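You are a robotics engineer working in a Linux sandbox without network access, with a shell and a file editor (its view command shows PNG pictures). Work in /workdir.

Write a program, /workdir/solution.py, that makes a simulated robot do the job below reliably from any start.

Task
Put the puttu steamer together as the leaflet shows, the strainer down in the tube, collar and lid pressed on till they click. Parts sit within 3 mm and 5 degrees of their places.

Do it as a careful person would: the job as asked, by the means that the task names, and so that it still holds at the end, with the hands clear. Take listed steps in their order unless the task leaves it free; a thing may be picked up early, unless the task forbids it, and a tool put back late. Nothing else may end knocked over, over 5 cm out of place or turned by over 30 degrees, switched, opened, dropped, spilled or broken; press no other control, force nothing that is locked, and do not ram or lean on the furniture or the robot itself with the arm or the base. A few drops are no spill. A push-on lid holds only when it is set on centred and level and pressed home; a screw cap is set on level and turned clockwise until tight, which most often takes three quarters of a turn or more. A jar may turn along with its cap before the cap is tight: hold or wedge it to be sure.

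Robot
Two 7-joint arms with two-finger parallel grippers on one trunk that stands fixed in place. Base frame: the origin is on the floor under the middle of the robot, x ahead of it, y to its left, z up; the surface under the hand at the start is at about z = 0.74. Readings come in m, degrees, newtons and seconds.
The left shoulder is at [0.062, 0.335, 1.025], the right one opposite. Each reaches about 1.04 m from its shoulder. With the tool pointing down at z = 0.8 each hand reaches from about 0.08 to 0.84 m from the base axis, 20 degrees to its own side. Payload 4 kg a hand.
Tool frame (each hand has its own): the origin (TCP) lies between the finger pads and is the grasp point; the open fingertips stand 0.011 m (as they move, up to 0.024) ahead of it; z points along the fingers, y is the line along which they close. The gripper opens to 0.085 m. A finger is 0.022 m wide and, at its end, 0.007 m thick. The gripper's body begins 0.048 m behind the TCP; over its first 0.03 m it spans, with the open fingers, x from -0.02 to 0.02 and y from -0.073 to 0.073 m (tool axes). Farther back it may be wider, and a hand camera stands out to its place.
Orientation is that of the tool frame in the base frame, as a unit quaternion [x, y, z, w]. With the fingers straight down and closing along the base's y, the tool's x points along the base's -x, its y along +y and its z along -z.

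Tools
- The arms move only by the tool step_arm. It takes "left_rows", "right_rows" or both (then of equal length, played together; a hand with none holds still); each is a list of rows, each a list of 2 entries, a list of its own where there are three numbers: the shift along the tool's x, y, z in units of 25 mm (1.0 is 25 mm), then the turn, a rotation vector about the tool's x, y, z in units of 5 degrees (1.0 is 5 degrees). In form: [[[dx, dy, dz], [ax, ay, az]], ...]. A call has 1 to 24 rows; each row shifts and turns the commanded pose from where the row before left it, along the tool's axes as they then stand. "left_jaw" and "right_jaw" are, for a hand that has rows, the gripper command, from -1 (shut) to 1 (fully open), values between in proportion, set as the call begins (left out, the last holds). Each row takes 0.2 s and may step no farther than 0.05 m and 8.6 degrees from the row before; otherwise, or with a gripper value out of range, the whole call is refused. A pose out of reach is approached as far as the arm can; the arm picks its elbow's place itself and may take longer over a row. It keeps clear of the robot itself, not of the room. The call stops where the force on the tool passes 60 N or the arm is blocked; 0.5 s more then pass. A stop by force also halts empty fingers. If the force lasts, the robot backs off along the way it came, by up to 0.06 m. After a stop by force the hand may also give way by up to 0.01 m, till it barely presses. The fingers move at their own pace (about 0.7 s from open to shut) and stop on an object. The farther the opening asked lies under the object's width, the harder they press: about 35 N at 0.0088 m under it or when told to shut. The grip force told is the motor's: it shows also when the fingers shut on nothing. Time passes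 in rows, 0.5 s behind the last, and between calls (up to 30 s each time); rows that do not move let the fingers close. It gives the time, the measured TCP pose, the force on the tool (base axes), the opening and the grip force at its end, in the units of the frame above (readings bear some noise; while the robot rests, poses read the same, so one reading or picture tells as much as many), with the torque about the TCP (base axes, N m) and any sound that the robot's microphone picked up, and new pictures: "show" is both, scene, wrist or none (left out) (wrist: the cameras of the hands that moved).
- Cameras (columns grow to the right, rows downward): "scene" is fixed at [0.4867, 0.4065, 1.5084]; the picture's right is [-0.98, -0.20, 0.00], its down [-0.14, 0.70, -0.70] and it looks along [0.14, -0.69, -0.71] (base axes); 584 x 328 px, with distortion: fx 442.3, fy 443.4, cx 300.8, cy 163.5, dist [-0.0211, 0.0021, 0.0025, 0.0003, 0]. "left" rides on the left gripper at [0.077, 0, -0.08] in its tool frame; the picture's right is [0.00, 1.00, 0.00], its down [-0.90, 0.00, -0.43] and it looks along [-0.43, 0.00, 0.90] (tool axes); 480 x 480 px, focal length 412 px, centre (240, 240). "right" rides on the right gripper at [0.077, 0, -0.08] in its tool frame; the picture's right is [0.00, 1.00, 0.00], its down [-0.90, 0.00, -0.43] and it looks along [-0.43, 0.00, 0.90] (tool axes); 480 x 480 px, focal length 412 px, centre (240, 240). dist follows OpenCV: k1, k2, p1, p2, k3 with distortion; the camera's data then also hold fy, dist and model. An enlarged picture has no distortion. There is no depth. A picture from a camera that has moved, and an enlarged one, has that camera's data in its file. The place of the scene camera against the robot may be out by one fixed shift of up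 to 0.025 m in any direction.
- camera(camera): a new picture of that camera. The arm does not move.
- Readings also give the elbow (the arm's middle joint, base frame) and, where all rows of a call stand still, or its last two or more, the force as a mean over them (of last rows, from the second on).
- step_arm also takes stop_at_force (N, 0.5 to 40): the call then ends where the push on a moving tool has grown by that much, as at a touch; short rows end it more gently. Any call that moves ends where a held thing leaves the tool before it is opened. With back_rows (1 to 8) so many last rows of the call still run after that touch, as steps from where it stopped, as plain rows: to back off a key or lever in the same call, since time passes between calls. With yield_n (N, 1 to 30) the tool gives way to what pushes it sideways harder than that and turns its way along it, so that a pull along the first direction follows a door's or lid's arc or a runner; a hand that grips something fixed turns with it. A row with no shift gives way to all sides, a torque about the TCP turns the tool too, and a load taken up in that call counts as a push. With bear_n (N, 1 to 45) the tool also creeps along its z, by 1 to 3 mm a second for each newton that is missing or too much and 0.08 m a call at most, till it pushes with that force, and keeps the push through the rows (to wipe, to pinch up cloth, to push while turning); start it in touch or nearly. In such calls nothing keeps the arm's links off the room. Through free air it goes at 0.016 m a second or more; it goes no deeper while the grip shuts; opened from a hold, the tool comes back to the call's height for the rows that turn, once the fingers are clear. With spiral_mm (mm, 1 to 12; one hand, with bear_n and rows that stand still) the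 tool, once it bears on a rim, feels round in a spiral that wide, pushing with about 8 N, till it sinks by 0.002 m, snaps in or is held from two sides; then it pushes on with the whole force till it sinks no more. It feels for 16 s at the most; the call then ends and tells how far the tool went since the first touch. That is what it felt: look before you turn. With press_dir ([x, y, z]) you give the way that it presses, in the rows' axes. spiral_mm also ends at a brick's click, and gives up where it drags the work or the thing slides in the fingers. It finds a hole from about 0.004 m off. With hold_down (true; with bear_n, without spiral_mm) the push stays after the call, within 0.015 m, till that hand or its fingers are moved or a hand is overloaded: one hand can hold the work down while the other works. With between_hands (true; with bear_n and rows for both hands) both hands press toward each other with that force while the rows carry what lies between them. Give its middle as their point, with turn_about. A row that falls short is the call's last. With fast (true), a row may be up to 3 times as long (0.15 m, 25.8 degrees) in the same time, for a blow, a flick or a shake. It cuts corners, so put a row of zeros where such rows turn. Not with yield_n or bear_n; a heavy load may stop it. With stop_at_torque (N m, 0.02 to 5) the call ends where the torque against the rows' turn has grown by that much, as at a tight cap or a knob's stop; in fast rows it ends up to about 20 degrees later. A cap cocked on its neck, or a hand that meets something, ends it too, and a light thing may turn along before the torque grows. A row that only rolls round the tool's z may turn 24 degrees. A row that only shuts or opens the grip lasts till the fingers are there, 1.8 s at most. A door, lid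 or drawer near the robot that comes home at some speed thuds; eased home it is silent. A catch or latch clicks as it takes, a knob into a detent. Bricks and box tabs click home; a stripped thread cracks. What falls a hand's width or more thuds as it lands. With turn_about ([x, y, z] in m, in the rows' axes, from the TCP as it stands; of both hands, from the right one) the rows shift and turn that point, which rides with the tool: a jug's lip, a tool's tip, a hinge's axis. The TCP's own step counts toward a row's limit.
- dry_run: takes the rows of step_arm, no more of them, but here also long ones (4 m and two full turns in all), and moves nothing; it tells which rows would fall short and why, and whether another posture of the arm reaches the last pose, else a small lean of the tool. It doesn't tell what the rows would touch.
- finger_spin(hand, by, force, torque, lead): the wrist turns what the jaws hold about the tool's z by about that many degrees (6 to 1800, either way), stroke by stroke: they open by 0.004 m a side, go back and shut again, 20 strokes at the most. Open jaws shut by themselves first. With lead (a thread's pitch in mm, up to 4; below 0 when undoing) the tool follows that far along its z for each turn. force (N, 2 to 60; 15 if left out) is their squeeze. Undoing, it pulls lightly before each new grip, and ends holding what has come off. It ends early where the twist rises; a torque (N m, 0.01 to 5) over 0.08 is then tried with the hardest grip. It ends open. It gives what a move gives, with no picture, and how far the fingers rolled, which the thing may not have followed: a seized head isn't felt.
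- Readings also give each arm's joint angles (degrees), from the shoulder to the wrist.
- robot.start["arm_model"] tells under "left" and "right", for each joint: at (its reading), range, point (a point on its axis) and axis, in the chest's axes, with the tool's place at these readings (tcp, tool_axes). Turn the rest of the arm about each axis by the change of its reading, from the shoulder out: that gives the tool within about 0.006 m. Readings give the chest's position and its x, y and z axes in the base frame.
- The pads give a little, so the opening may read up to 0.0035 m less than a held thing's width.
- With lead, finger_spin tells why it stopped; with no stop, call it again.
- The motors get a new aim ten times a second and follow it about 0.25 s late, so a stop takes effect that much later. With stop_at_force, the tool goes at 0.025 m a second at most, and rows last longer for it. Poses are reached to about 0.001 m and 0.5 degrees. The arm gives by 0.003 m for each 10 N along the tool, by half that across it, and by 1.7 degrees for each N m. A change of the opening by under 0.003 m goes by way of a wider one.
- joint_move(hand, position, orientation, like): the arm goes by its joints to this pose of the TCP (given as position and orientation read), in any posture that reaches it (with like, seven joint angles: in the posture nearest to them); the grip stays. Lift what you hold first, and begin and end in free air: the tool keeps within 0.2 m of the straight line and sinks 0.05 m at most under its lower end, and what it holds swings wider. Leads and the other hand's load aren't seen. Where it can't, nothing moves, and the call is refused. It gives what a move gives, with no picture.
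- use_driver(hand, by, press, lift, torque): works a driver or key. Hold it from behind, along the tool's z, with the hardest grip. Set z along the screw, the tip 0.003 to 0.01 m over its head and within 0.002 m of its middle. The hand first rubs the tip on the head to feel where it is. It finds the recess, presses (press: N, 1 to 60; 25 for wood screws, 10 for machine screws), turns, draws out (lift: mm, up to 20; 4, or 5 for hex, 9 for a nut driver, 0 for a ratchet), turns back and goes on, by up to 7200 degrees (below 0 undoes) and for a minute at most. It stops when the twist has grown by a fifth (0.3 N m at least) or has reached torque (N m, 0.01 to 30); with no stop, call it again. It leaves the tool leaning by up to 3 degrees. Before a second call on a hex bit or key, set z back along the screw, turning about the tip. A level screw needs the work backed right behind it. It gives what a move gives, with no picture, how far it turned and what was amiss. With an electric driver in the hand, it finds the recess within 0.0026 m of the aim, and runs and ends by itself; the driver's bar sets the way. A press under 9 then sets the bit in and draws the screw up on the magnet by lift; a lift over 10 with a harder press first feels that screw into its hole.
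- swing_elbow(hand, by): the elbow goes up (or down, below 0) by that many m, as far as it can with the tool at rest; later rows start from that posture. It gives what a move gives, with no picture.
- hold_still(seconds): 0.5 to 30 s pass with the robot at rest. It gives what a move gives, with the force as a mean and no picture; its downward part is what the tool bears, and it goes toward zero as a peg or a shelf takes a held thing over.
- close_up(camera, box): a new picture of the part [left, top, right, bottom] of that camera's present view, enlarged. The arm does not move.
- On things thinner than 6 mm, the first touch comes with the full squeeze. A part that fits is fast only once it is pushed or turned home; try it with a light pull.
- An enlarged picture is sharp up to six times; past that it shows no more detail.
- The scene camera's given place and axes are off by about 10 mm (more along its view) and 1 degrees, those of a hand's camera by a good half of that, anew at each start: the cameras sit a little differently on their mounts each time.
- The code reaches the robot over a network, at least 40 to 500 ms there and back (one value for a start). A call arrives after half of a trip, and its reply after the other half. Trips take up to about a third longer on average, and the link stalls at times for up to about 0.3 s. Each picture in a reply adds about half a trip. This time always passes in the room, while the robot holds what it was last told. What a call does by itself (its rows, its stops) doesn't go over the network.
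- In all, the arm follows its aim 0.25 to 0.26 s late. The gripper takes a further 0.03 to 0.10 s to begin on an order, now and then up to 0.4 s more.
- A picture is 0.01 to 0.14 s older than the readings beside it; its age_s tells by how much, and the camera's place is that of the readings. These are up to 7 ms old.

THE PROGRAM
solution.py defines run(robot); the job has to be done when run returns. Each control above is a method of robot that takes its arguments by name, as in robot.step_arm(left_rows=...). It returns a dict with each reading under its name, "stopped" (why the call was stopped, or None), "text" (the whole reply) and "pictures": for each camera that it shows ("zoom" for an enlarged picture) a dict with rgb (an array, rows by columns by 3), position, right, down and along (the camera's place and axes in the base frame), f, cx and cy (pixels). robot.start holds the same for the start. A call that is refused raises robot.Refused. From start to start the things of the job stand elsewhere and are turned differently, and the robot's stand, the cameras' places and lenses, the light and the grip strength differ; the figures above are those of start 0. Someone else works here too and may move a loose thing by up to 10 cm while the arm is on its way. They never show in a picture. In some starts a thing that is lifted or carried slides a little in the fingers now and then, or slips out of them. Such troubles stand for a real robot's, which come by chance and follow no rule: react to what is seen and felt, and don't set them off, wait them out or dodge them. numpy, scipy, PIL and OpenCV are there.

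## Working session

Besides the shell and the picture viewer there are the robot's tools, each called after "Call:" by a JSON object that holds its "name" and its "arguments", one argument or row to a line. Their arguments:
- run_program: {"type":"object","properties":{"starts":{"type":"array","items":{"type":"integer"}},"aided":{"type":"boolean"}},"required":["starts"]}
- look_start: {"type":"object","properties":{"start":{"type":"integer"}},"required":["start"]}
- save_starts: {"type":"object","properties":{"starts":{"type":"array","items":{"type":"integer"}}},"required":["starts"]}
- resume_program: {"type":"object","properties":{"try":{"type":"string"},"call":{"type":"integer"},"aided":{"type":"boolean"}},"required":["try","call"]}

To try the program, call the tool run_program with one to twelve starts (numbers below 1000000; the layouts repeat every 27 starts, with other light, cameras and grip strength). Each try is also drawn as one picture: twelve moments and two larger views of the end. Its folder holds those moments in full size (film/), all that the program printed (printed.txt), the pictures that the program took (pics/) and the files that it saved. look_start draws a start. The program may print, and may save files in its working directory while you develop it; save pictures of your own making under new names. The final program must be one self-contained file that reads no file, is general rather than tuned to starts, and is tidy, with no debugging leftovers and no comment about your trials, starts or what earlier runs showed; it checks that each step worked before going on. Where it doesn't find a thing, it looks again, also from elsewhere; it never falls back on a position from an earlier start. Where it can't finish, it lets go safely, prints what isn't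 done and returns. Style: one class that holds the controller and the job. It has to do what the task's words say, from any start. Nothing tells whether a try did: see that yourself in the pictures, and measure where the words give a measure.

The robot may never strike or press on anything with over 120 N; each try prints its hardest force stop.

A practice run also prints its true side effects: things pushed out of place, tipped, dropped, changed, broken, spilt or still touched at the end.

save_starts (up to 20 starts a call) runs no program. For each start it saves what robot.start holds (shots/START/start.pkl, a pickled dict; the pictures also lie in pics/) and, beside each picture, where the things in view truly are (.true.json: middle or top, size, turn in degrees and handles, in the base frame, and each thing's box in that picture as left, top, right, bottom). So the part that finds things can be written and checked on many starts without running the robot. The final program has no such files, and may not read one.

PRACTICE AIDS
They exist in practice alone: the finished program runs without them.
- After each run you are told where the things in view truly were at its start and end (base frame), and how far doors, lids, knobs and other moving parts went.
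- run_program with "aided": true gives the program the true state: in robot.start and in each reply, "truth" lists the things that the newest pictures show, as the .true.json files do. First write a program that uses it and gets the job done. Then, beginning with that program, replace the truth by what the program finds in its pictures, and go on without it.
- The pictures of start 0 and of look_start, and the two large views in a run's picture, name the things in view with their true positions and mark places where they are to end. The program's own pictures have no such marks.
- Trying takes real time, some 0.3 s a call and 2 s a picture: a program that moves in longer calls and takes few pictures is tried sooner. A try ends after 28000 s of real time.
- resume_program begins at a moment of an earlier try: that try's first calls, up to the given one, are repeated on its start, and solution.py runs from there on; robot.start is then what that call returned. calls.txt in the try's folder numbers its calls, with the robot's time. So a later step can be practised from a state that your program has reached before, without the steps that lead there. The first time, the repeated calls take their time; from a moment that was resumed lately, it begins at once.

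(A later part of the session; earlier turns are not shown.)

```bash
cd /workdir && sed -n 420,800p core.py
```

```text
    def call(self, control, **arguments):
        """Works a control and takes in its readings, sounds and picture; returns why it was stopped, if it was."""
        try:
            self.now = getattr(self.robot, control)(**arguments)
        except self.robot.Refused as refusal:
            raise Setback(f"{control} was refused: {refusal}") from refusal
        heard = self.now.get("heard", "")
        self.clicks += heard.count("snap") - heard.count("pop")
        self.view = None
        if "right" in self.now["pictures"]:
            self.view = self.make_view(self.now["pictures"]["right"])
            self.sag = self.view["hand"][0] - self.now["right_position"]
        if self.held and self.now["right_width"] < max(self.grip_width - 0.005, self.grip_width / 2):
            self.places[self.held] = np.r_[self.held_pose()[0][:2], self.counter]
            lost, self.held = self.held, None
            raise Setback(f"the {lost} slipped out of the fingers")
        return self.now["stopped"]

    def hand(self):
        """The hand's pose; the camera's place includes the arm's sag, which the plain reading lacks."""
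        if self.view:
            return self.view["hand"]
        return self.now["right_position"] + self.sag, Rotation.from_quat(self.now["right_orientation"]).as_matrix()

    def move(self, *goals, step=0.04, look=True, **options):
        """Goes through the goals on straight lines; returns whether a touch that was asked for ended the move."""
        rows = rows_along(straight_path(self.hand(), goals, step)) + [STILL] * (2 if look else 0)
        for first in range(0, len(rows), 24):
            show = "wrist" if look and first + 24 >= len(rows) else "none"
            stopped = self.call("step_arm", right_rows=rows[first:first + 24], show=show, **options)
            if stopped and "left the tool" in stopped and not self.held:
                return self.move(*goals, step=step, look=look, **options)
            if stopped and "stop_at_force" not in options:
                raise Setback(f"the arm was {stopped}")
            if stopped:
                return True
        return False

    def shift(self, by, **options):
        position, axes = self.hand()
        return self.move((position + by, axes), **options)

    def set_fingers(self, opening, look=False):
        self.call("step_arm", right_rows=[STILL] * 3, right_jaw=jaw_for(opening), show="wrist" if look else "none")

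    def upward_force(self):
        self.call("hold_still", seconds=2.5)
        return self.now["right_mean force"][2]

    def look(self):
        if not self.view:
            self.call("step_arm", right_rows=[STILL], show="wrist")
        return self.view

    # ---- planning ----

    def forward(self, angles):
        rotation, shift, pivots, hinges = LEVEL, np.zeros(3), np.empty((7, 3)), np.empty((7, 3))
        for i, angle in enumerate(np.radians(angles - self.model_angles)):
            pivots[i], hinges[i] = rotation @ self.pivots[i] + shift, rotation @ self.hinges[i]
            rotation = rotation @ turn(self.hinges[i] * angle)
            shift = pivots[i] - rotation @ self.pivots[i]
        return rotation @ self.model_pose[0] + shift, rotation @ self.model_pose[1], pivots, hinges

    def rehearse(self, poses, angles):
        """Follows the poses as the arm would; gives the least spare angle, or none if it fails or meets something."""
        spare, angles, forearms = np.inf, np.array(angles, float), []
        for position, axes in poses:
            for _ in range(10):
                p, a, pivots, hinges = self.forward(angles)
                error = np.r_[position - p, 0.3 * cv2.Rodrigues(axes @ a.T)[0].ravel()]
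                if error @ error < 1e-6:
                    break
                jacobian = np.r_[np.cross(hinges, p - pivots).T, 0.3 * hinges.T]
                angles = angles + np.degrees(jacobian.T @ np.linalg.solve(jacobian @ jacobian.T + 1e-4 * np.eye(6), error))
            else:
                return 0
            room = min(pivots[3, 1] - 0.095, pivots[5, 1] - 0.075) - self.wall
            if forearms and room < min(last_room, 0):
                return 0
            last_room = room - 0.002
            forearms.append(np.linspace(pivots[3], pivots[5], 7)[3:])
            spare = min(spare, (angles - self.limits[:, 0]).min(), (self.limits[:, 1] - angles).min(), angles[3] - 12)
        return spare if room > 0 and distances(np.vstack(forearms), self.obstacles(without=self.held)).min() > 0.07 else 0

    def obstacles(self, without=None):
        """Upright cylinders (x, y, radius, bottom, top) that cover the things on the counter."""
        things = [c for name, foot in self.places.items() if name != without for c in cylinders(name, foot)]
        for out, height in zip(np.linspace(0.08, 0.172, 10), np.linspace(0.071, 0.092, 10)):
            x, y, z = self.places["pot"] + self.handle * out + height * UP
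            things.append((x, y, 0.012, z - 0.013, z + 0.008))
        return np.array(things + self.clutter)

    def clearance(self, pose, balls, things):
        """The least gap from the balls, which ride with the hand in that pose, to the things, the wall or the counter.

        The counter's height is known best, so a gap to it counts fourfold.
        """
        centres, radii = pose[0] + balls[:, :3] @ pose[1].T, balls[:, 3]
        gaps = np.minimum(distances(centres, things), centres[:, 1] - self.wall) - radii
        return min(gaps.min(), 4 * (centres[:, 2] - radii - self.counter).min())

    def route(self, goal, opening):
        """Waypoints to the goal that keep the arm, the hand and its load clear of everything, or None."""
        start, things, balls = self.hand(), self.obstacles(without=self.held), hand_balls(opening)
        if self.held:
            balls = np.r_[balls, part_balls(self.held, self.in_hand)]
        ends = [(pose[0], self.clearance(pose, balls, things) - 0.002) for pose in (start, goal)]
        if ends[1][1] < -0.007:
            return None
        halfway = ((start[0] + goal[0]) / 2, turn(turn_between(start[1], goal[1]) / 2) @ start[1])
        ahead = turn(-np.radians(heading_of(goal[1])) * UP) @ goal[1]
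        detours = [halfway, ((halfway[0] + MIDDLE) / 2, halfway[1]), (MIDDLE, ahead), MIDDLE_POSE]
        levels = max(start[0][2], goal[0][2]) + np.arange(0, 0.25, 0.04)
        upright = sorted(product((1, 0.5, 0), repeat=2), key=sum, reverse=True)
        for gap, z, (lift, drop), (place, axes) in product((0.025, 0.01), levels, upright, detours):
            waypoints = [(start[0] + lift * (z - start[0][2]) * UP, start[1]), (np.r_[place[:2], z], axes),
                         (goal[0] + drop * (z - goal[0][2]) * UP, goal[1]), goal]
            if (all(self.clearance(pose, balls, things) > min([gap] + [least for end, least in ends if np.linalg.norm(pose[0] - end) < 0.13])
                    for pose in straight_path(start, waypoints, 0.015))
                    and self.rehearse(straight_path(start, waypoints, 0.05), self.now["right_joint angles"]) > 3):
                return waypoints
        return None

    def travel(self, goal, opening=None):
        """Goes to the goal round all obstacles and sets the fingers on the way."""
        widest = max(self.now["right_width"], opening or 0)
        waypoints = self.route(goal, widest)
        if waypoints is None:
            self.go_to_middle()
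            waypoints = self.route(goal, widest)
        if waypoints is None:
            raise Setback("the arm has no free way")
        self.move(*waypoints, **({} if opening is None else {"right_jaw": jaw_for(opening)}))
        miss = seen_from(goal, self.hand())
        if np.linalg.norm(miss[0]) > 0.015 or tilt_of(miss[1]) > 4:
            raise Setback("the arm fell short")

    def go_to_middle(self):
        """Brings the arm to its easy posture, above everything."""
        waypoints = self.route(MIDDLE_POSE, self.now["right_width"])
        if waypoints is None:
            self.call("swing_elbow", hand="right", by=0.15)
            waypoints = self.route(MIDDLE_POSE, self.now["right_width"])
        if waypoints is None:
            raise Setback("the arm has no free way")
        self.move(*waypoints, look=False)
        self.take_easy_posture()

    def take_easy_posture(self):
        orientation = Rotation.from_matrix(MIDDLE_POSE[1]).as_quat().tolist()
        self.call("joint_move", hand="right", position=MIDDLE.tolist(), orientation=orientation, like=EASY_POSTURE)

    def ease(self, poses):
        """The least spare angle, up to 15 degrees, with which the arm gets from its easy posture through the poses."""
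        return min(self.rehearse(straight_path(MIDDLE_POSE, poses, 0.08), EASY_POSTURE), 15)

    def seat_of(self, name):
        return self.places["pot"] + PARTS[name]["seat"] * UP

    def mouth_of(self, name):
        base = PARTS[name]["on"]
        return self.seat_of(base) + height_of(base) * UP

    def stand_off(self, name, axes):
        """Where the held part's foot waits so that the camera sees the whole mouth past it."""
        camera = grasp_pose(name, 0.06 * UP, axes)[0] + axes @ CAMERA_PLACE
        ray = axes @ CAMERA_AXES @ (0, -0.3, 1)
        return self.mouth_of(name) + 0.06 * UP - camera + ray * camera[2] / ray[2]

    def best_heading(self, lean, way_for):
        """The heading at the pot that is easiest on the arm for the poses that way_for(axes) gives, and its ease."""
        outward = self.places["pot"] - self.pivots[1]
        best = (-np.inf, 0)
        for heading in np.degrees(np.arctan2(outward[1], outward[0])) + np.array([0, -25, 25, -50, 50, -75, 75]):
            way = way_for(hand_axes(heading, lean))
            if best[0] < 15 and all(self.clearance(pose, hand_balls(FULL_OPENING)[:6], self.obstacles()) > 0.005 for pose in way):
                best = max(best, (self.ease(way), heading), key=lambda option: option[0])
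        return best

    def easiest(self, options):
        """Of the options (merit, poses, choice), the choice that is best once the arm's ease counts too, or None."""
        best = (-np.inf, None)
        for merit, way, choice in sorted(options, key=lambda option: -option[0]):
            ease = self.ease(way) if merit + 30 > best[0] else 0
            if ease > 3 and merit + 2 * ease > best[0]:
                best = (merit + 2 * ease, choice)
        return best[1]

    def safest_grasp(self, name, pose, opening, grasps, least_gap):
        """Of the grasps (merit, hand's pose, way back), the pose and way back that leave most room for hand and part."""
        things, balls, options = self.obstacles(without=name), hand_balls(opening), []
        for merit, grasp, back in grasps:
            way = [(grasp[0] + out * back, grasp[1]) for out in np.linspace(0.085, 0, 10)]
            gap = min(self.clearance(at, balls, things) for at in way)
            if gap > least_gap:
                load = part_balls(name, seen_from(grasp, pose))
                *load_gaps, at_rest = (self.clearance(at, load, things) for at in way)
                if min(load_gaps) > min(at_rest, 0) - 0.003:
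                    options.append((merit + 1500 * min(gap, 0.02) + 500 * min(load_gaps + [0.01]), [way[0], grasp], (grasp, back)))
        choice = self.easiest(options)
        if choice is None:
            raise Setback(f"there is no safe way to take the {name}")
        return choice

    def plan(self, name):
        """Picks the hand's axes and way back for taking the part, and its heading for setting it in with the same lean."""
        part, foot, grasps, set_headings = PARTS[name], self.places[name], [], {}
        for lean in range(0, part["leans"] + 1, 5):
            set_ease, set_headings[lean] = self.best_heading(lean, lambda axes: [
                grasp_pose(name, place, axes) for place in (self.stand_off(name, axes), self.mouth_of(name), self.seat_of(name))])
            grasps += [(2 * set_ease - 20 * abs(lean - 10) / part["leans"] - 0.04 * abs(heading) - 0.1 * slant,
                        grasp_pose(name, foot, hand_axes(heading, lean)), -hand_axes(heading, slant)[:, 2])
                       for heading in range(-135, 136, 15) for slant in {0, lean, lean + 20} if set_ease > 3]
        (_, axes), back = self.safest_grasp(name, (foot, LEVEL), part["opening"], grasps, 0.001)
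        return axes, back, set_headings[round(lean_of(axes))]

    def plan_lift(self, name, pose, opening):
        """Picks the hand's pose and way back for taking the fallen part so that it can then be turned upright."""
        (width, heights, slant), axis, grasps = PARTS[name]["across"], pose[1][:, 2], []
        headings = (np.degrees(np.arctan2(axis[1], axis[0])) + np.arange(0, 360, 15)) % 360 - 180
        for height, heading, lean in product(heights, headings[abs(headings) < 150], range(-45, 61, 5)):
            axes, point = hand_axes(heading, lean), pose[0] + height * axis
            grasp = pinch_pose(np.r_[point[:2], max(point[2] - 0.016, self.counter + 0.003)], axes, width)
            (position, turned), balls = seen_from(pose, grasp), hand_balls(opening)[:6]
            palm_gaps = distances(balls[:, :3] @ turned.T + position, np.array(cylinders(name, 0 * UP))) - balls[:, 3]
            skew = abs(axes[:, 1] @ axis)
            if skew < slant and palm_gaps.min() > 0.003:
                tilt_left = min(tilt_of(hand_axes(0, other) @ turned.T) for other in range(-45, 61, 5))
                merit = 25 * (tilt_left < PARTS[name]["settles"]) - 0.3 * tilt_left - 100 * skew ** 2 - 0.04 * abs(heading)
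                grasps += [(merit + back[2], grasp, back) for back in (UP, -axes[:, 2])]
        return self.safest_grasp(name, pose, opening, grasps, -0.004)

    def plan_landing(self, upright):
        """The hand's pose that has the held part on a free spot: upright enough, or else as it lay and handy to take again."""
        name, things = self.held, self.obstacles(without=self.held)
        load, balls = part_balls(name, self.in_hand)[:, :3], hand_balls(FULL_OPENING)
        spots = np.array(list(product(np.arange(0.40, 0.61, 0.05), np.arange(self.wall + 0.14, 0.08, 0.05), [self.counter + 0.02])))
        room = distances(spots, things, 0.14)
        tilts = {lean: tilt_of(hand_axes(0, lean) @ self.in_hand[1]) for lean in range(-90, 91, 5)}
        leans = {lean: tilt for lean, tilt in tilts.items() if tilt < PARTS[name]["settles"]} if upright else {lean_of(self.hand()[1]): 0}
        options = []
        for lean, i, heading in product(leans, np.argsort(-room)[:15], range(-120, 121, 15)):
            axes = hand_axes(heading, lean)
            points, (x, y, _) = load @ axes.T, axes @ self.in_hand[1][:, 2]
            pose = np.r_[spots[i, :2] - points.mean(0)[:2], self.counter - points[:, 2].min()], axes
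            next_grasp = [] if upright else [(pose[0] + 0.01 * UP, hand_axes(np.degrees(np.arctan2(-y, -x)), 50))]
            gap = min(self.clearance(at, balls, things) for at in [pose] + next_grasp)
            if gap > 0.01 and distances(points + pose[0], things).min() > 0.015:
                merit = 500 * min(gap, 0.04) + 200 * room[i] - leans[lean] - 0.15 * abs(heading)
                options.append((merit, [(pose[0] + 0.1 * UP, axes), pose] + next_grasp, pose))
        return self.easiest(options)

    # ---- seeing ----

    def make_view(self, picture):
        rgb = picture["rgb"].astype(np.float32)
        brightness = rgb.sum(2)
        neutral = np.median(rgb[brightness <= np.median(brightness)], 0).clip(1)
        rgb *= neutral.mean() / neutral
        axes = Rotation.from_matrix(np.column_stack([picture[key] for key in ("right", "down", "along")])).as_matrix()
        tool_axes = axes @ CAMERA_AXES.T
        view = dict(told=(np.array(picture["position"]), axes), f=picture["f"], rgb=rgb,
                    centre=np.array([picture["cx"], picture["cy"]]) - 0.5,
                    hand=(picture["position"] - tool_axes @ CAMERA_PLACE, tool_axes),
                    grey=cv2.GaussianBlur(16 * np.sqrt(rgb.mean(2)), (0, 0), 0.7),
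                    red=cv2.GaussianBlur(rgb[..., 0] - rgb[..., 1:].max(2), (0, 0), 0.7),
                    free=np.pad(np.ones(np.subtract(brightness.shape, 8), np.uint8), 4))
        self.correct(view)
        half, tip = self.now["right_width"] / 2, fingertip(self.now["right_width"]) + 0.002
        finger = np.array([(0.013, half - 0.002, tip), (0.013, half + 0.010, tip), (0.013, half - 0.002, -0.05),
                           (0.020, half + 0.030, -0.03), (0.020, half + 0.030, -0.05)])
        for side in (-1, 1):
            blank_out(view, np.r_[finger * (1, side, 1), finger * (-1, side, 1)] @ tool_axes.T + view["hand"][0])
        return view

    def correct(self, view):
        place, axes = view["told"]
        view["place"], view["axes"] = place + axes @ self.mount_error[:3], axes @ turn(self.mount_error[3:])

    def level_of(self, name):
        return self.seat_of(name)[2] if name in self.done else self.counter

    def best_group(self, views, name):
        """The sightings of the part, one a view, that agree best on a place."""
        seen = [sightings(view, name, self.level_of(name), view["place"] + 0.4 * view["axes"][:, 2], 0.32) for view in views]
        groups = [[next(iter(near)) for near in ([f for f in fits if np.linalg.norm(f["pose"][0] - seed["pose"][0]) < 0.025]
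                                                 for fits in seen) if near] for fits in seen for seed in fits]
        return max(groups, key=lambda group: sum(f["merits"].sum() - 1 for f in group), default=[])

    def calibrate(self):
        """Finds the camera's mounting error and the counter's height with which all sightings agree; returns the places."""
        groups = list(self.sighted.values()) + self.sighted_before
        start = np.r_[np.zeros(6), 0.74, np.ravel([np.mean([f["pose"][0][:2] for f in group], 0) for group in groups])]
        prior = 20 / np.r_[[0.005] * 3, [0.008] * 3, 0.001, [1.0] * 2 * len(groups)] ** 2
        x = np.r_[self.mount_error, self.counter, start[7:]]
        for softness in (8, 4, 2, 1, 1, 0.7, 0.7):
            matrix, vector = np.diag(prior), prior * (start - x)
            for i, group in enumerate(groups):
                for found in group:
                    view = found["view"]
                    self.correct(view)
                    distance, change, points = misfit(view, found["traced"], (np.r_[x[7 + 2 * i:9 + 2 * i], x[6]], LEVEL))
                    jacobian = np.zeros((len(distance), len(x)))
                    jacobian[:, :3] = -change @ view["axes"]
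                    jacobian[:, 3:6] = -np.cross(points - view["place"], change) @ view["axes"]
                    jacobian[:, 6], jacobian[:, 7 + 2 * i:9 + 2 * i] = change[:, 2], change[:, :2]
                    weighted = jacobian.T / (1 + (distance / softness) ** 2)
                    matrix, vector = matrix + weighted @ jacobian, vector + weighted @ distance
            x += np.linalg.solve(matrix, vector)
            self.mount_error, self.counter = x[:6].copy(), x[6]
        self.correct(self.view)
        return {name: np.r_[x[7 + 2 * i:9 + 2 * i], x[6]] for i, name in enumerate(self.sighted)}

    def find_handle(self, views):
        """The direction of the pot's handle, from its two long edges."""
        angle = np.radians(np.arange(0, 360, 0.5))
        way = np.column_stack([np.cos(angle), np.sin(angle), 0 * angle])[:, None]
        spine = self.places["pot"] + way * np.linspace(0.085, 0.172, 24)[:, None] + np.outer(np.linspace(0.072, 0.092, 24), UP)
        score = 0
        for view in views:
            for side in (-0.01, 0.01):
                pixels = project(view, spine + side * np.cross(UP, way))
                normals = (pixels[:, -1:] - pixels[:, :1])[..., ::-1] * (1, -1)
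                normals /= np.linalg.norm(normals, axis=2, keepdims=True)
                score += (edge_merit(view["grey"], pixels, normals, 0) * (sample(view["free"], pixels) > 0)).mean(1)
        return way[np.argmax(score), 0]

    def find_wall(self, views):
        """The y of the bright wall that ends the dark counter on the right."""
        ys = np.arange(-0.35, -0.75, -0.002)
        x, y = np.meshgrid(np.arange(0.35, 0.8, 0.005), ys)
        strips = []
        for view in views:
            pixels = project(view, np.dstack([x, y, np.full_like(x, self.counter)]))
            strips.append(np.ma.array(sample(view["grey"], pixels), mask=sample(view["free"], pixels) == 0))
        profile = np.ma.median(np.ma.hstack(strips), 1).filled(np.inf)
        return ys[np.argmax(np.r_[profile[:-1] > 1.25 * np.median(profile[:30]), True])] + 0.012

    def get_ready(self):
        """Takes the left hand out of the way and turns the right one round, away from the wall."""
        left = np.array(self.now["left_position"]), Rotation.from_quat(self.now["left_orientation"]).as_matrix()
        if left[0][1] < 0.3:
            self.call("step_arm", left_rows=rows_along(straight_path(left, [(np.array([0.48, 0.36, 1.08]), left[1])], 0.04)))
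        way, inward = -np.sign(self.now["right_joint angles"][6]), MIDDLE - (0.04, 0, 0.02)
        heading = heading_of(self.hand()[1])
        self.move((inward, hand_axes(heading + 25 * way, 0)), (inward, hand_axes(heading + 100 * way, 0)),
                  MIDDLE_POSE, look=False)
        self.take_easy_posture()

    def survey(self):
        """Finds all parts, the handle and the wall, and calibrates the camera on the way."""
        views = []
        for lookouts in (LOOKOUTS, MORE_LOOKOUTS):
            for position, heading, lean in lookouts:
                self.move((np.array(position), hand_axes(heading, lean)))
                views.append(self.look())
            for _ in range(2):
                groups = {name: self.best_group(views, name) for name in PARTS}
                self.sighted = {name: group for name, group in groups.items() if group}
                if self.sighted:
                    self.places = self.calibrate()
                for view in views:
                    self.correct(view)
            if min(map(len, groups.values())) > 1:
                break
        if "pot" not in self.places:
            raise Setback("the pot was not found")
        self.handle, self.wall = self.find_handle(views), self.find_wall(views)

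    def blank_things(self, view, name, above):
        """The picture without what the load and the other things, as far as they rise over that level, hide."""
        view = dict(view)
        if self.held:
            blank_part(view, self.held, self.held_pose())
        for x, y, radius, bottom, top in self.obstacles(without=name)[:-len(self.clutter) or None]:
            points = circles([(radius, max(bottom, above)), (radius, top)], 16).reshape(-1, 3) + (x, y, 0)
            if top > above + 0.01 and ((points - view["place"]) @ view["axes"][:, 2]).min() > 0.01:
                blank_out(view, points)
        return view
```

```bash
cd /workdir && sed -n 800,1190p core.py
```

```text
        return view

    def clear_view(self, name):
        return self.blank_things(self.look(), name, self.level_of(name) + height_of(name))

    def put_at(self, name, place):
        """Notes the part's place; what is already put together moves as one."""
        stack = ["pot"] + self.done
        for other in stack if name in stack else [name]:
            self.places[other] = np.r_[place[:2], self.level_of(other)]

    def locate(self, name):
        """Updates the part's place from the present picture; returns how far it was off, or infinity if it is not seen."""
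        guess = self.places[name]
        seen = sightings(self.clear_view(name), name, self.level_of(name), guess, 0.13)
        seen = [f for f in seen if np.linalg.norm((f["pose"][0] - guess)[:2]) < 0.003] or seen
        if not seen:
            return np.inf
        found = seen[0]
        if name not in ["pot"] + self.done:
            stayed = np.linalg.norm((found["pose"][0] - guess)[:2]) < 0.006
            self.sighted[name] = (self.sighted.get(name, []) if stayed else []) + [found]
            self.calibrate()
            found = fit(found["view"], name, found["pose"])
        self.put_at(name, found["pose"][0])
        return np.linalg.norm((self.places[name] - guess)[:2])

    def look_around(self, name):
        """Goes from lookout to lookout and yields the pictures so far."""
        hanging = np.linalg.norm(self.in_hand[0]) if self.held else 0
        lowest = max(foot[2] + height_of(other) for other, foot in self.places.items() if other != self.held) + hanging + 0.06
        views = []
        for (x, y, z), heading, lean in LOOKOUTS + MORE_LOOKOUTS:
            goal = (np.array([x, y, max(z, lowest)]), hand_axes(heading, lean))
            if self.route(goal, FULL_OPENING):
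                self.travel(goal, None if self.held else FULL_OPENING)
                views.append(self.clear_view(name))
                yield views

    def search_steamer(self, name):
        """Looks for the steamer, by that part of it, till two lookouts agree on its place."""
        for views in self.look_around(name):
            group = self.best_group(views, name)
            if len(group) > 1:
                self.put_at(name, np.mean([f["pose"][0] for f in group], 0))
                self.handle = self.find_handle(views)
                return
        raise Setback(f"the {name} was not found")

    def state_on_counter(self, views, name):
        """The part's state (middle, yaw, tilt); the whole counter is combed unless it is seen to stand."""
        group = self.best_group(views, name)
        places = np.reshape([f["pose"][0][:2] for f in group], (-1, 2))
        if (cdist(places, places) < 0.008).sum() <= len(places):
            places = np.array(list(product(np.arange(0.28, 0.89, 0.01), np.arange(self.wall, 0.25, 0.01))))
        states = [(x, y, self.counter + height, yaw, np.radians(tilt)) for tilt, height in [(0, height_of(name) / 2)] + PARTS[name]["rests"]
                  for yaw in np.radians(range(0, 360 if tilt % 180 else 1, 12)) for x, y in places]
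        state, merit = best_state(views, name, np.array(states))
        if merit < 0.35:
            raise Setback(f"the {name} was not found")
        return state

    def find_clutter(self, views):
        """Thin upright cylinders over all else on the counter: the space that stands out in nearly all views.

        From above, a wide thing seems as high as it is wide; so that it doesn't bar the hand, it counts as low.
        """
        xs, ys, zs = np.arange(0.3, 0.95, 0.01), np.arange(self.wall + 0.02, 0.3, 0.01), np.arange(0.005, 0.1, 0.01)
        points = np.stack(np.meshgrid(xs, ys, self.counter + zs, indexing="ij"), 3)
        seen, filled = 0, 0
        for view in views:
            pixels, rays = project(view, points), points - view["place"]
            ground = view["place"] + rays * (self.counter - view["place"][2]) / rays[..., 2:]
            free = sample(view["free"], pixels) * (ground[..., 1] > self.wall) * (ground[..., 0] > 0.3)
            seen, filled = seen + free, filled + free * sample(stands_out(view), pixels)
        solid = (filled > 1) & (filled >= 0.75 * seen)
        heights = (solid * (np.cumsum(~solid, 2) < 4) * (zs + 0.005)).max(2)
        inward = cv2.distanceTransform((heights > 0).astype(np.uint8), cv2.DIST_C, 3)
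        heights = np.where(cv2.dilate(inward, np.ones((9, 9))) > 3, np.minimum(heights, 0.015 * inward.clip(max=3)), heights)
        return [(xs[i], ys[j], 0.006, self.counter, self.counter + heights[i, j]) for i, j in np.argwhere(heights)]

    def search_counter(self, name):
        """Looks for the part from all lookouts and maps what stands round it; returns its state."""
        self.go_to_middle()
        views = [self.blank_things(view, name, self.counter) for view in max(self.look_around(name), key=len, default=[])]
        state = self.state_on_counter(views, name)
        for view in views:
            blank_part(view, name, pose_of(name, state))
        self.clutter = self.find_clutter(views)
        return state

    def held_pose(self):
        position, axes = self.hand()
        return position + axes @ self.in_hand[0], axes @ self.in_hand[1]

    def hold_at(self, pose):
        self.in_hand = seen_from(self.hand(), pose)

    def check_hold(self):
        """Measures anew how the held part sits in the fingers; rings within its outline mimic a lower part, so higher fits win."""
        view, (foot, axes) = self.look(), self.held_pose()
        grip, hinge = foot + axes[:, 2] * (PARTS[self.held]["tips"] + 0.005), self.hand()[1][:, 1]
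        fits = []
        for slide, swing in product((0, 0.006, -0.006, 0.012), (0, -0.1, 0.1)):
            guess = grip + turn(hinge * swing) @ (foot - grip) - slide * UP, turn(hinge * swing) @ axes
            fits.append(fit(view, self.held, guess, rise=0.005, tilt=0.05))
            if fits[0]["merits"][0] > 0.7 and abs(fits[0]["pose"][0][2] - foot[2]) < 0.002:
                break
        fits = [f for f in fits if f["merits"][0] > 0.55]
        if fits:
            self.hold_at(max(fits, key=lambda f: f["merits"].sum() + 25 * min(f["pose"][0][2] - foot[2], 0))["pose"])

    def inspect(self, name):
        """How far the part's top is from its place on the steamer, and its tilt; None if it is not seen there."""
        if name == "strainer":
            self.locate("tube")
        view, seat, mouth = self.look(), self.seat_of(name), self.mouth_of(name)
        if name == "strainer":
            fits = [fit(view, name, (seat, LEVEL), rise=1e-4, tilt=0.05)]
            fits = [f for f in fits if f["merits"][1] > 0.55]
        else:
            guesses = [seat] + [place for level in (seat[2], mouth[2]) for place in ring_places(view, name, level, seat, 0.03, 2)]
            fits = [fit(view, name, (guess, LEVEL), off=0.006, rise=0.005, tilt=0.1) for guess in guesses]
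            fits = [f for f in fits if f["merits"][0] > 0.55 and f["merits"][1] > 0.4]
        if not fits:
            return None
        foot, axes = max(fits, key=lambda f: f["merits"].sum())["pose"]
        self.places[name] = foot + (axes[:, 2] - UP) * height_of(name)
        return self.places[name] - seat, 0 if name == "strainer" else tilt_of(axes)

    # ---- the job ----

    def hand_pose_for(self, foot, heading=None):
        """The hand's pose that has the held part upright with its foot there."""
        axes, axis = self.hand()[1], self.held_pose()[1][:, 2]
        axes = turn(np.cross(axis, UP)) @ axes
        if heading is not None:
            axes = turn(np.radians(heading - heading_of(axes)) * UP) @ axes
        return foot - axes @ self.in_hand[0], axes

    def reach_for(self, name, axes, back):
        """Brings the open fingers round the part, looking on the way; returns whether it stayed where it was."""
        part = PARTS[name]
        near = 0.008 + (height_of(name) - part["tips"]) * back[2] + 0.6 * part["width"] * np.hypot(*back[:2])
        self.travel(grasp_pose(name, self.places[name] + 0.085 * back, axes), part["opening"])
        off = self.locate(name)
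        if off == np.inf:
            del self.places[name]
            return False
        for out in (near + 0.004, near, near):
            goal = grasp_pose(name, self.places[name] + out * back, axes)
            if off < 0.008 and abs((goal[0] - self.hand()[0]) @ axes[:, 1]) + 0.2 * np.linalg.norm(goal[0] - self.hand()[0]) > 0.002:
                self.move(goal)
                off = self.locate(name)
        if off > 0.008:
            return False
        touched = self.move(grasp_pose(name, self.places[name], axes), step=0.004, stop_at_force=4)
        if touched or 0.005 < self.locate(name) < np.inf:
            self.shift(0.05 * back)
            return False
        return True

    def grip(self, name, pose, width, tolerance=0.004):
        """Shuts the fingers on the part, which has that pose and width; returns whether they hold it."""
        opening = self.now["right_width"]
        self.set_fingers(0)
        if abs(self.now["right_width"] - width) > tolerance:
            self.set_fingers(opening)
            return False
        self.held, self.grip_width = name, self.now["right_width"]
        self.hold_at(pose)
        if name in self.sighted:
            self.sighted_before.append(self.sighted.pop(name))
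        return True

    def stand_up(self, name, state):
        """Takes the fallen part from the counter and puts it down upright."""
        width, pose = PARTS[name]["across"][0], pose_of(name, state)
        opening = min(width + 0.024, FULL_OPENING)
        grasp, back = self.plan_lift(name, pose, opening)
        clutter = self.clutter
        self.clutter = clutter + [(x, y, 0, self.counter, z) for x, y, z, _ in part_balls(name, pose)]
        self.travel((grasp[0] + 0.085 * back, grasp[1]), opening)
        self.clutter = clutter
        closer, merit = best_state([self.blank_things(self.look(), name, self.counter + 0.04)], name, state[None])
        if merit < 0.18 or np.linalg.norm(closer[:2] - state[:2]) > 0.006:
            raise Setback(f"the {name} does not lie where it was seen")
        grasp = (grasp[0] + closer[:3] - state[:3], grasp[1])
        self.move((grasp[0] + 0.03 * back, grasp[1]), step=0.015)
        touched = self.move(grasp, step=0.004, stop_at_force=4)
        gripped = not touched and self.grip(name, pose_of(name, closer), width, tolerance=0.7 * width)
        self.shift(0.07 * back, step=0.01)
        if not gripped:
            raise Setback(f"the fallen {name} could not be gripped")
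        self.put_down()

    def take(self, name):
        """Picks the part up from the counter; returns the heading for setting it in."""
        for _ in range(6):
            if name not in self.places:
                state = self.search_counter(name)
                if state[4]:
                    self.stand_up(name, state)
                    continue
                self.put_at(name, state)
            axes, back, set_heading = self.plan(name)
            if self.reach_for(name, axes, back):
                gripped = self.grip(name, (self.places[name], LEVEL), PARTS[name]["width"])
                self.shift(0.05 * back, step=0.015)
                if gripped:
                    self.check_hold()
                    return set_heading
        raise Setback(f"the {name} could not be taken")

    def find_mouth(self, name, heading):
        """Carries the part to where the camera sees the mouth that it goes into, and measures both."""
        base = PARTS[name]["on"]
        for _ in range(4):
            axes = self.hand_pose_for(0, heading)[1]
            self.travel(self.hand_pose_for(self.stand_off(name, axes), heading))
            self.check_hold()
            off = self.locate(base)
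            if off < 0.015:
                return
            if off == np.inf:
                self.search_steamer(base)
        raise Setback(f"the {base} is not to be seen")

    def centre_over(self, point):
        """Brings the held part's foot over the point; corrections are halved, as part of each miss is chance."""
        self.move(self.hand_pose_for(point + 0.015 * UP), step=0.02)
        self.check_hold()
        for share in (0.7, 0.5, 0.5):
            foot = self.held_pose()[0]
            self.move(self.hand_pose_for(np.r_[(foot + share * (point - foot))[:2], point[2] + 0.004]), step=0.01)
            self.check_hold()
            if np.linalg.norm((self.held_pose()[0] - point)[:2]) < 0.001:
                break

    def lower_in(self, name):
        """Lowers the held part and, once it has entered, pushes it on; returns how far short of its seat it ends."""
        mouth, seat, clicks = self.mouth_of(name), self.seat_of(name), PARTS[name]["clicks"]
        touched = self.shift((seat[2] - 0.008 - self.held_pose()[0][2]) * UP, step=0.003, stop_at_force=3)
        self.check_hold()
        level = self.held_pose()[0][2]
        if not touched:
            return np.inf
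        if level < mouth[2] - 0.0025 and (self.clicks < 1 if clicks else level > seat[2] + 0.003):
            self.shift(-0.024 * UP, step=0.0011, stop_at_force=14 if clicks else 9)
            self.check_hold()
        return self.held_pose()[0][2] - seat[2]

    def set_in(self, name, heading):
        """Brings the held part onto its seat; where it catches on the rim, it tries again, later a little to the side."""
        self.clicks = 0
        for side in [0, 0] + [0.0016 * turn(angle * UP)[0] for angle in np.radians([0, 180, 60, 240, 120, 300])]:
            self.find_mouth(name, heading)
            mouth = self.mouth_of(name)
            self.centre_over(mouth + side)
            if -0.004 < self.lower_in(name) < 0.007:
                self.let_go(room=min(0.012, 0.4 * self.grip_width))
                return
            self.shift((mouth[2] + 0.015 - self.held_pose()[0][2]) * UP, step=0.01)
        raise Setback(f"the {name} does not go in")

    def let_go(self, room=0.012):
        """Opens the fingers by that much and lifts them off the part."""
        top, self.held = part_balls(self.held, self.held_pose())[:, 2].max(), None
        self.set_fingers(self.grip_width + room)
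        self.shift((max(top - self.hand()[0][2], 0) + 0.045) * UP, step=0.015)

    def put_down(self):
        """Stands what the hand holds on the counter; what it can't turn upright it lays down handier for the next go."""
        if not self.held:
            return
        name, standing = self.held, self.plan_landing(upright=True)
        landing = standing or self.plan_landing(upright=False)
        if landing is None:
            raise Setback(f"there is no room to put the {name} down")
        self.travel((landing[0] + 0.04 * UP, landing[1]))
        self.move((landing[0] - 0.004 * UP, landing[1]), step=0.003, stop_at_force=2)
        self.places.pop(name, None)
        if standing:
            self.put_at(name, self.held_pose()[0])
        self.let_go(room=0.03)

    def hover(self, name, foot):
        """Brings the open fingers above the part whose foot is there, on the steamer; returns the hand's axes."""
        def above(axes):
            return grasp_pose(name, foot + 0.06 * UP, axes)
        axes = hand_axes(self.best_heading(10, lambda axes: [above(axes)])[1], 10)
        self.travel(above(axes), PARTS[name]["opening"])
        return axes

    def grip_on_steamer(self, name):
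        foot = self.places[name]
        touched = self.move(grasp_pose(name, foot, self.hover(name, foot)), step=0.004, stop_at_force=4)
        if touched or not self.grip(name, (foot, LEVEL), PARTS[name]["width"]):
            self.shift(0.05 * UP, step=0.015)
            raise Setback(f"the {name} could not be gripped on the steamer")

    def press_on(self, name, force):
        """Presses on the part's top with the fingertips."""
        top, span = self.seat_of(name) + height_of(name) * UP, PARTS[name]["span"]
        axes = hand_axes(self.best_heading(5, lambda axes: [touch_pose(top + 0.035 * UP, axes, span)])[1], 5)
        self.travel(touch_pose(top + 0.035 * UP, axes, span), span)
        if self.move(touch_pose(top - 0.006 * UP, axes, span), step=0.003, stop_at_force=3):
            self.shift(-0.026 * UP, step=0.0012, stop_at_force=force)
        self.shift(0.045 * UP, step=0.015)
        self.hover(name, self.seat_of(name))

    def holds_fast(self, name):
        """Tries the part with a light pull: if it is fast, the weight of what carries it comes on the hand."""
        unloaded = self.upward_force()
        self.grip_on_steamer(name)
        self.clicks = 0
        self.shift(0.004 * UP, step=0.001, look=False)
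        weight = unloaded - self.upward_force()
        self.shift(-0.009 * UP, step=0.001, stop_at_force=2)
        self.let_go()
        return weight > 1.2

    def make_fast(self, name):
        """Checks that the part sits in its place and has clicked if it should; presses on it till it has."""
        clicks = PARTS[name]["clicks"]
        for presses, force in enumerate([20, 26, 32, 0] if clicks else [8, 0]):
            seen = self.inspect(name)
            if seen is None:
                raise Setback(f"the {name} is not seen on the steamer")
            aside, above, tilt = np.linalg.norm(seen[0][:2]), seen[0][2], seen[1]
            if aside < 0.006 and above < 0.003 and tilt < 4:
                if not clicks or self.clicks > 0 or presses and self.holds_fast(name):
                    return
            if not force or aside > 0.008:
                break
            self.press_on(name, force)
        self.grip_on_steamer(name)
        self.shift((self.mouth_of(name)[2] + 0.02 - self.places[name][2]) * UP, step=0.005)
        raise Setback(f"the {name} is not home")

    def is_on_steamer(self, name):
        """After a setback, frees the hand and tells whether the part has ended up on the steamer."""
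        if self.held:
            self.put_down()
            return False
        self.hover(name, self.seat_of(name))
        if self.inspect(name):
            return True
        self.places.pop(name, None)
        return False

    def put_in_place(self, name):
        for attempt in range(ATTEMPTS):
            try:
                if attempt == 0 or not self.is_on_steamer(name):
                    self.set_in(name, self.take(name))
                self.make_fast(name)
                self.done.append(name)
                self.clutter = []
                self.put_at(name, self.places["tube" if name == "strainer" else name])
                return
            except Setback as setback:
                print(setback)
        raise Setback(f"giving up on the {name}")

    def withdraw(self):
        if self.places:
            self.travel((MIDDLE + (-0.04, 0, 0.03), hand_axes(0, 15)))

    def assemble(self):
        try:
            self.get_ready()
            self.survey()
            for name in STEPS:
                self.put_in_place(name)
        except Setback as setback:
            print(setback)
        for last_step in (self.put_down, self.withdraw):
            try:
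                last_step()
            except Setback as setback:
                print(setback)
        if self.done != STEPS:
            print("not done:", ", ".join(STEPS[len(self.done):]))


def run(robot):
    SteamerAssembler(robot).assemble()
```

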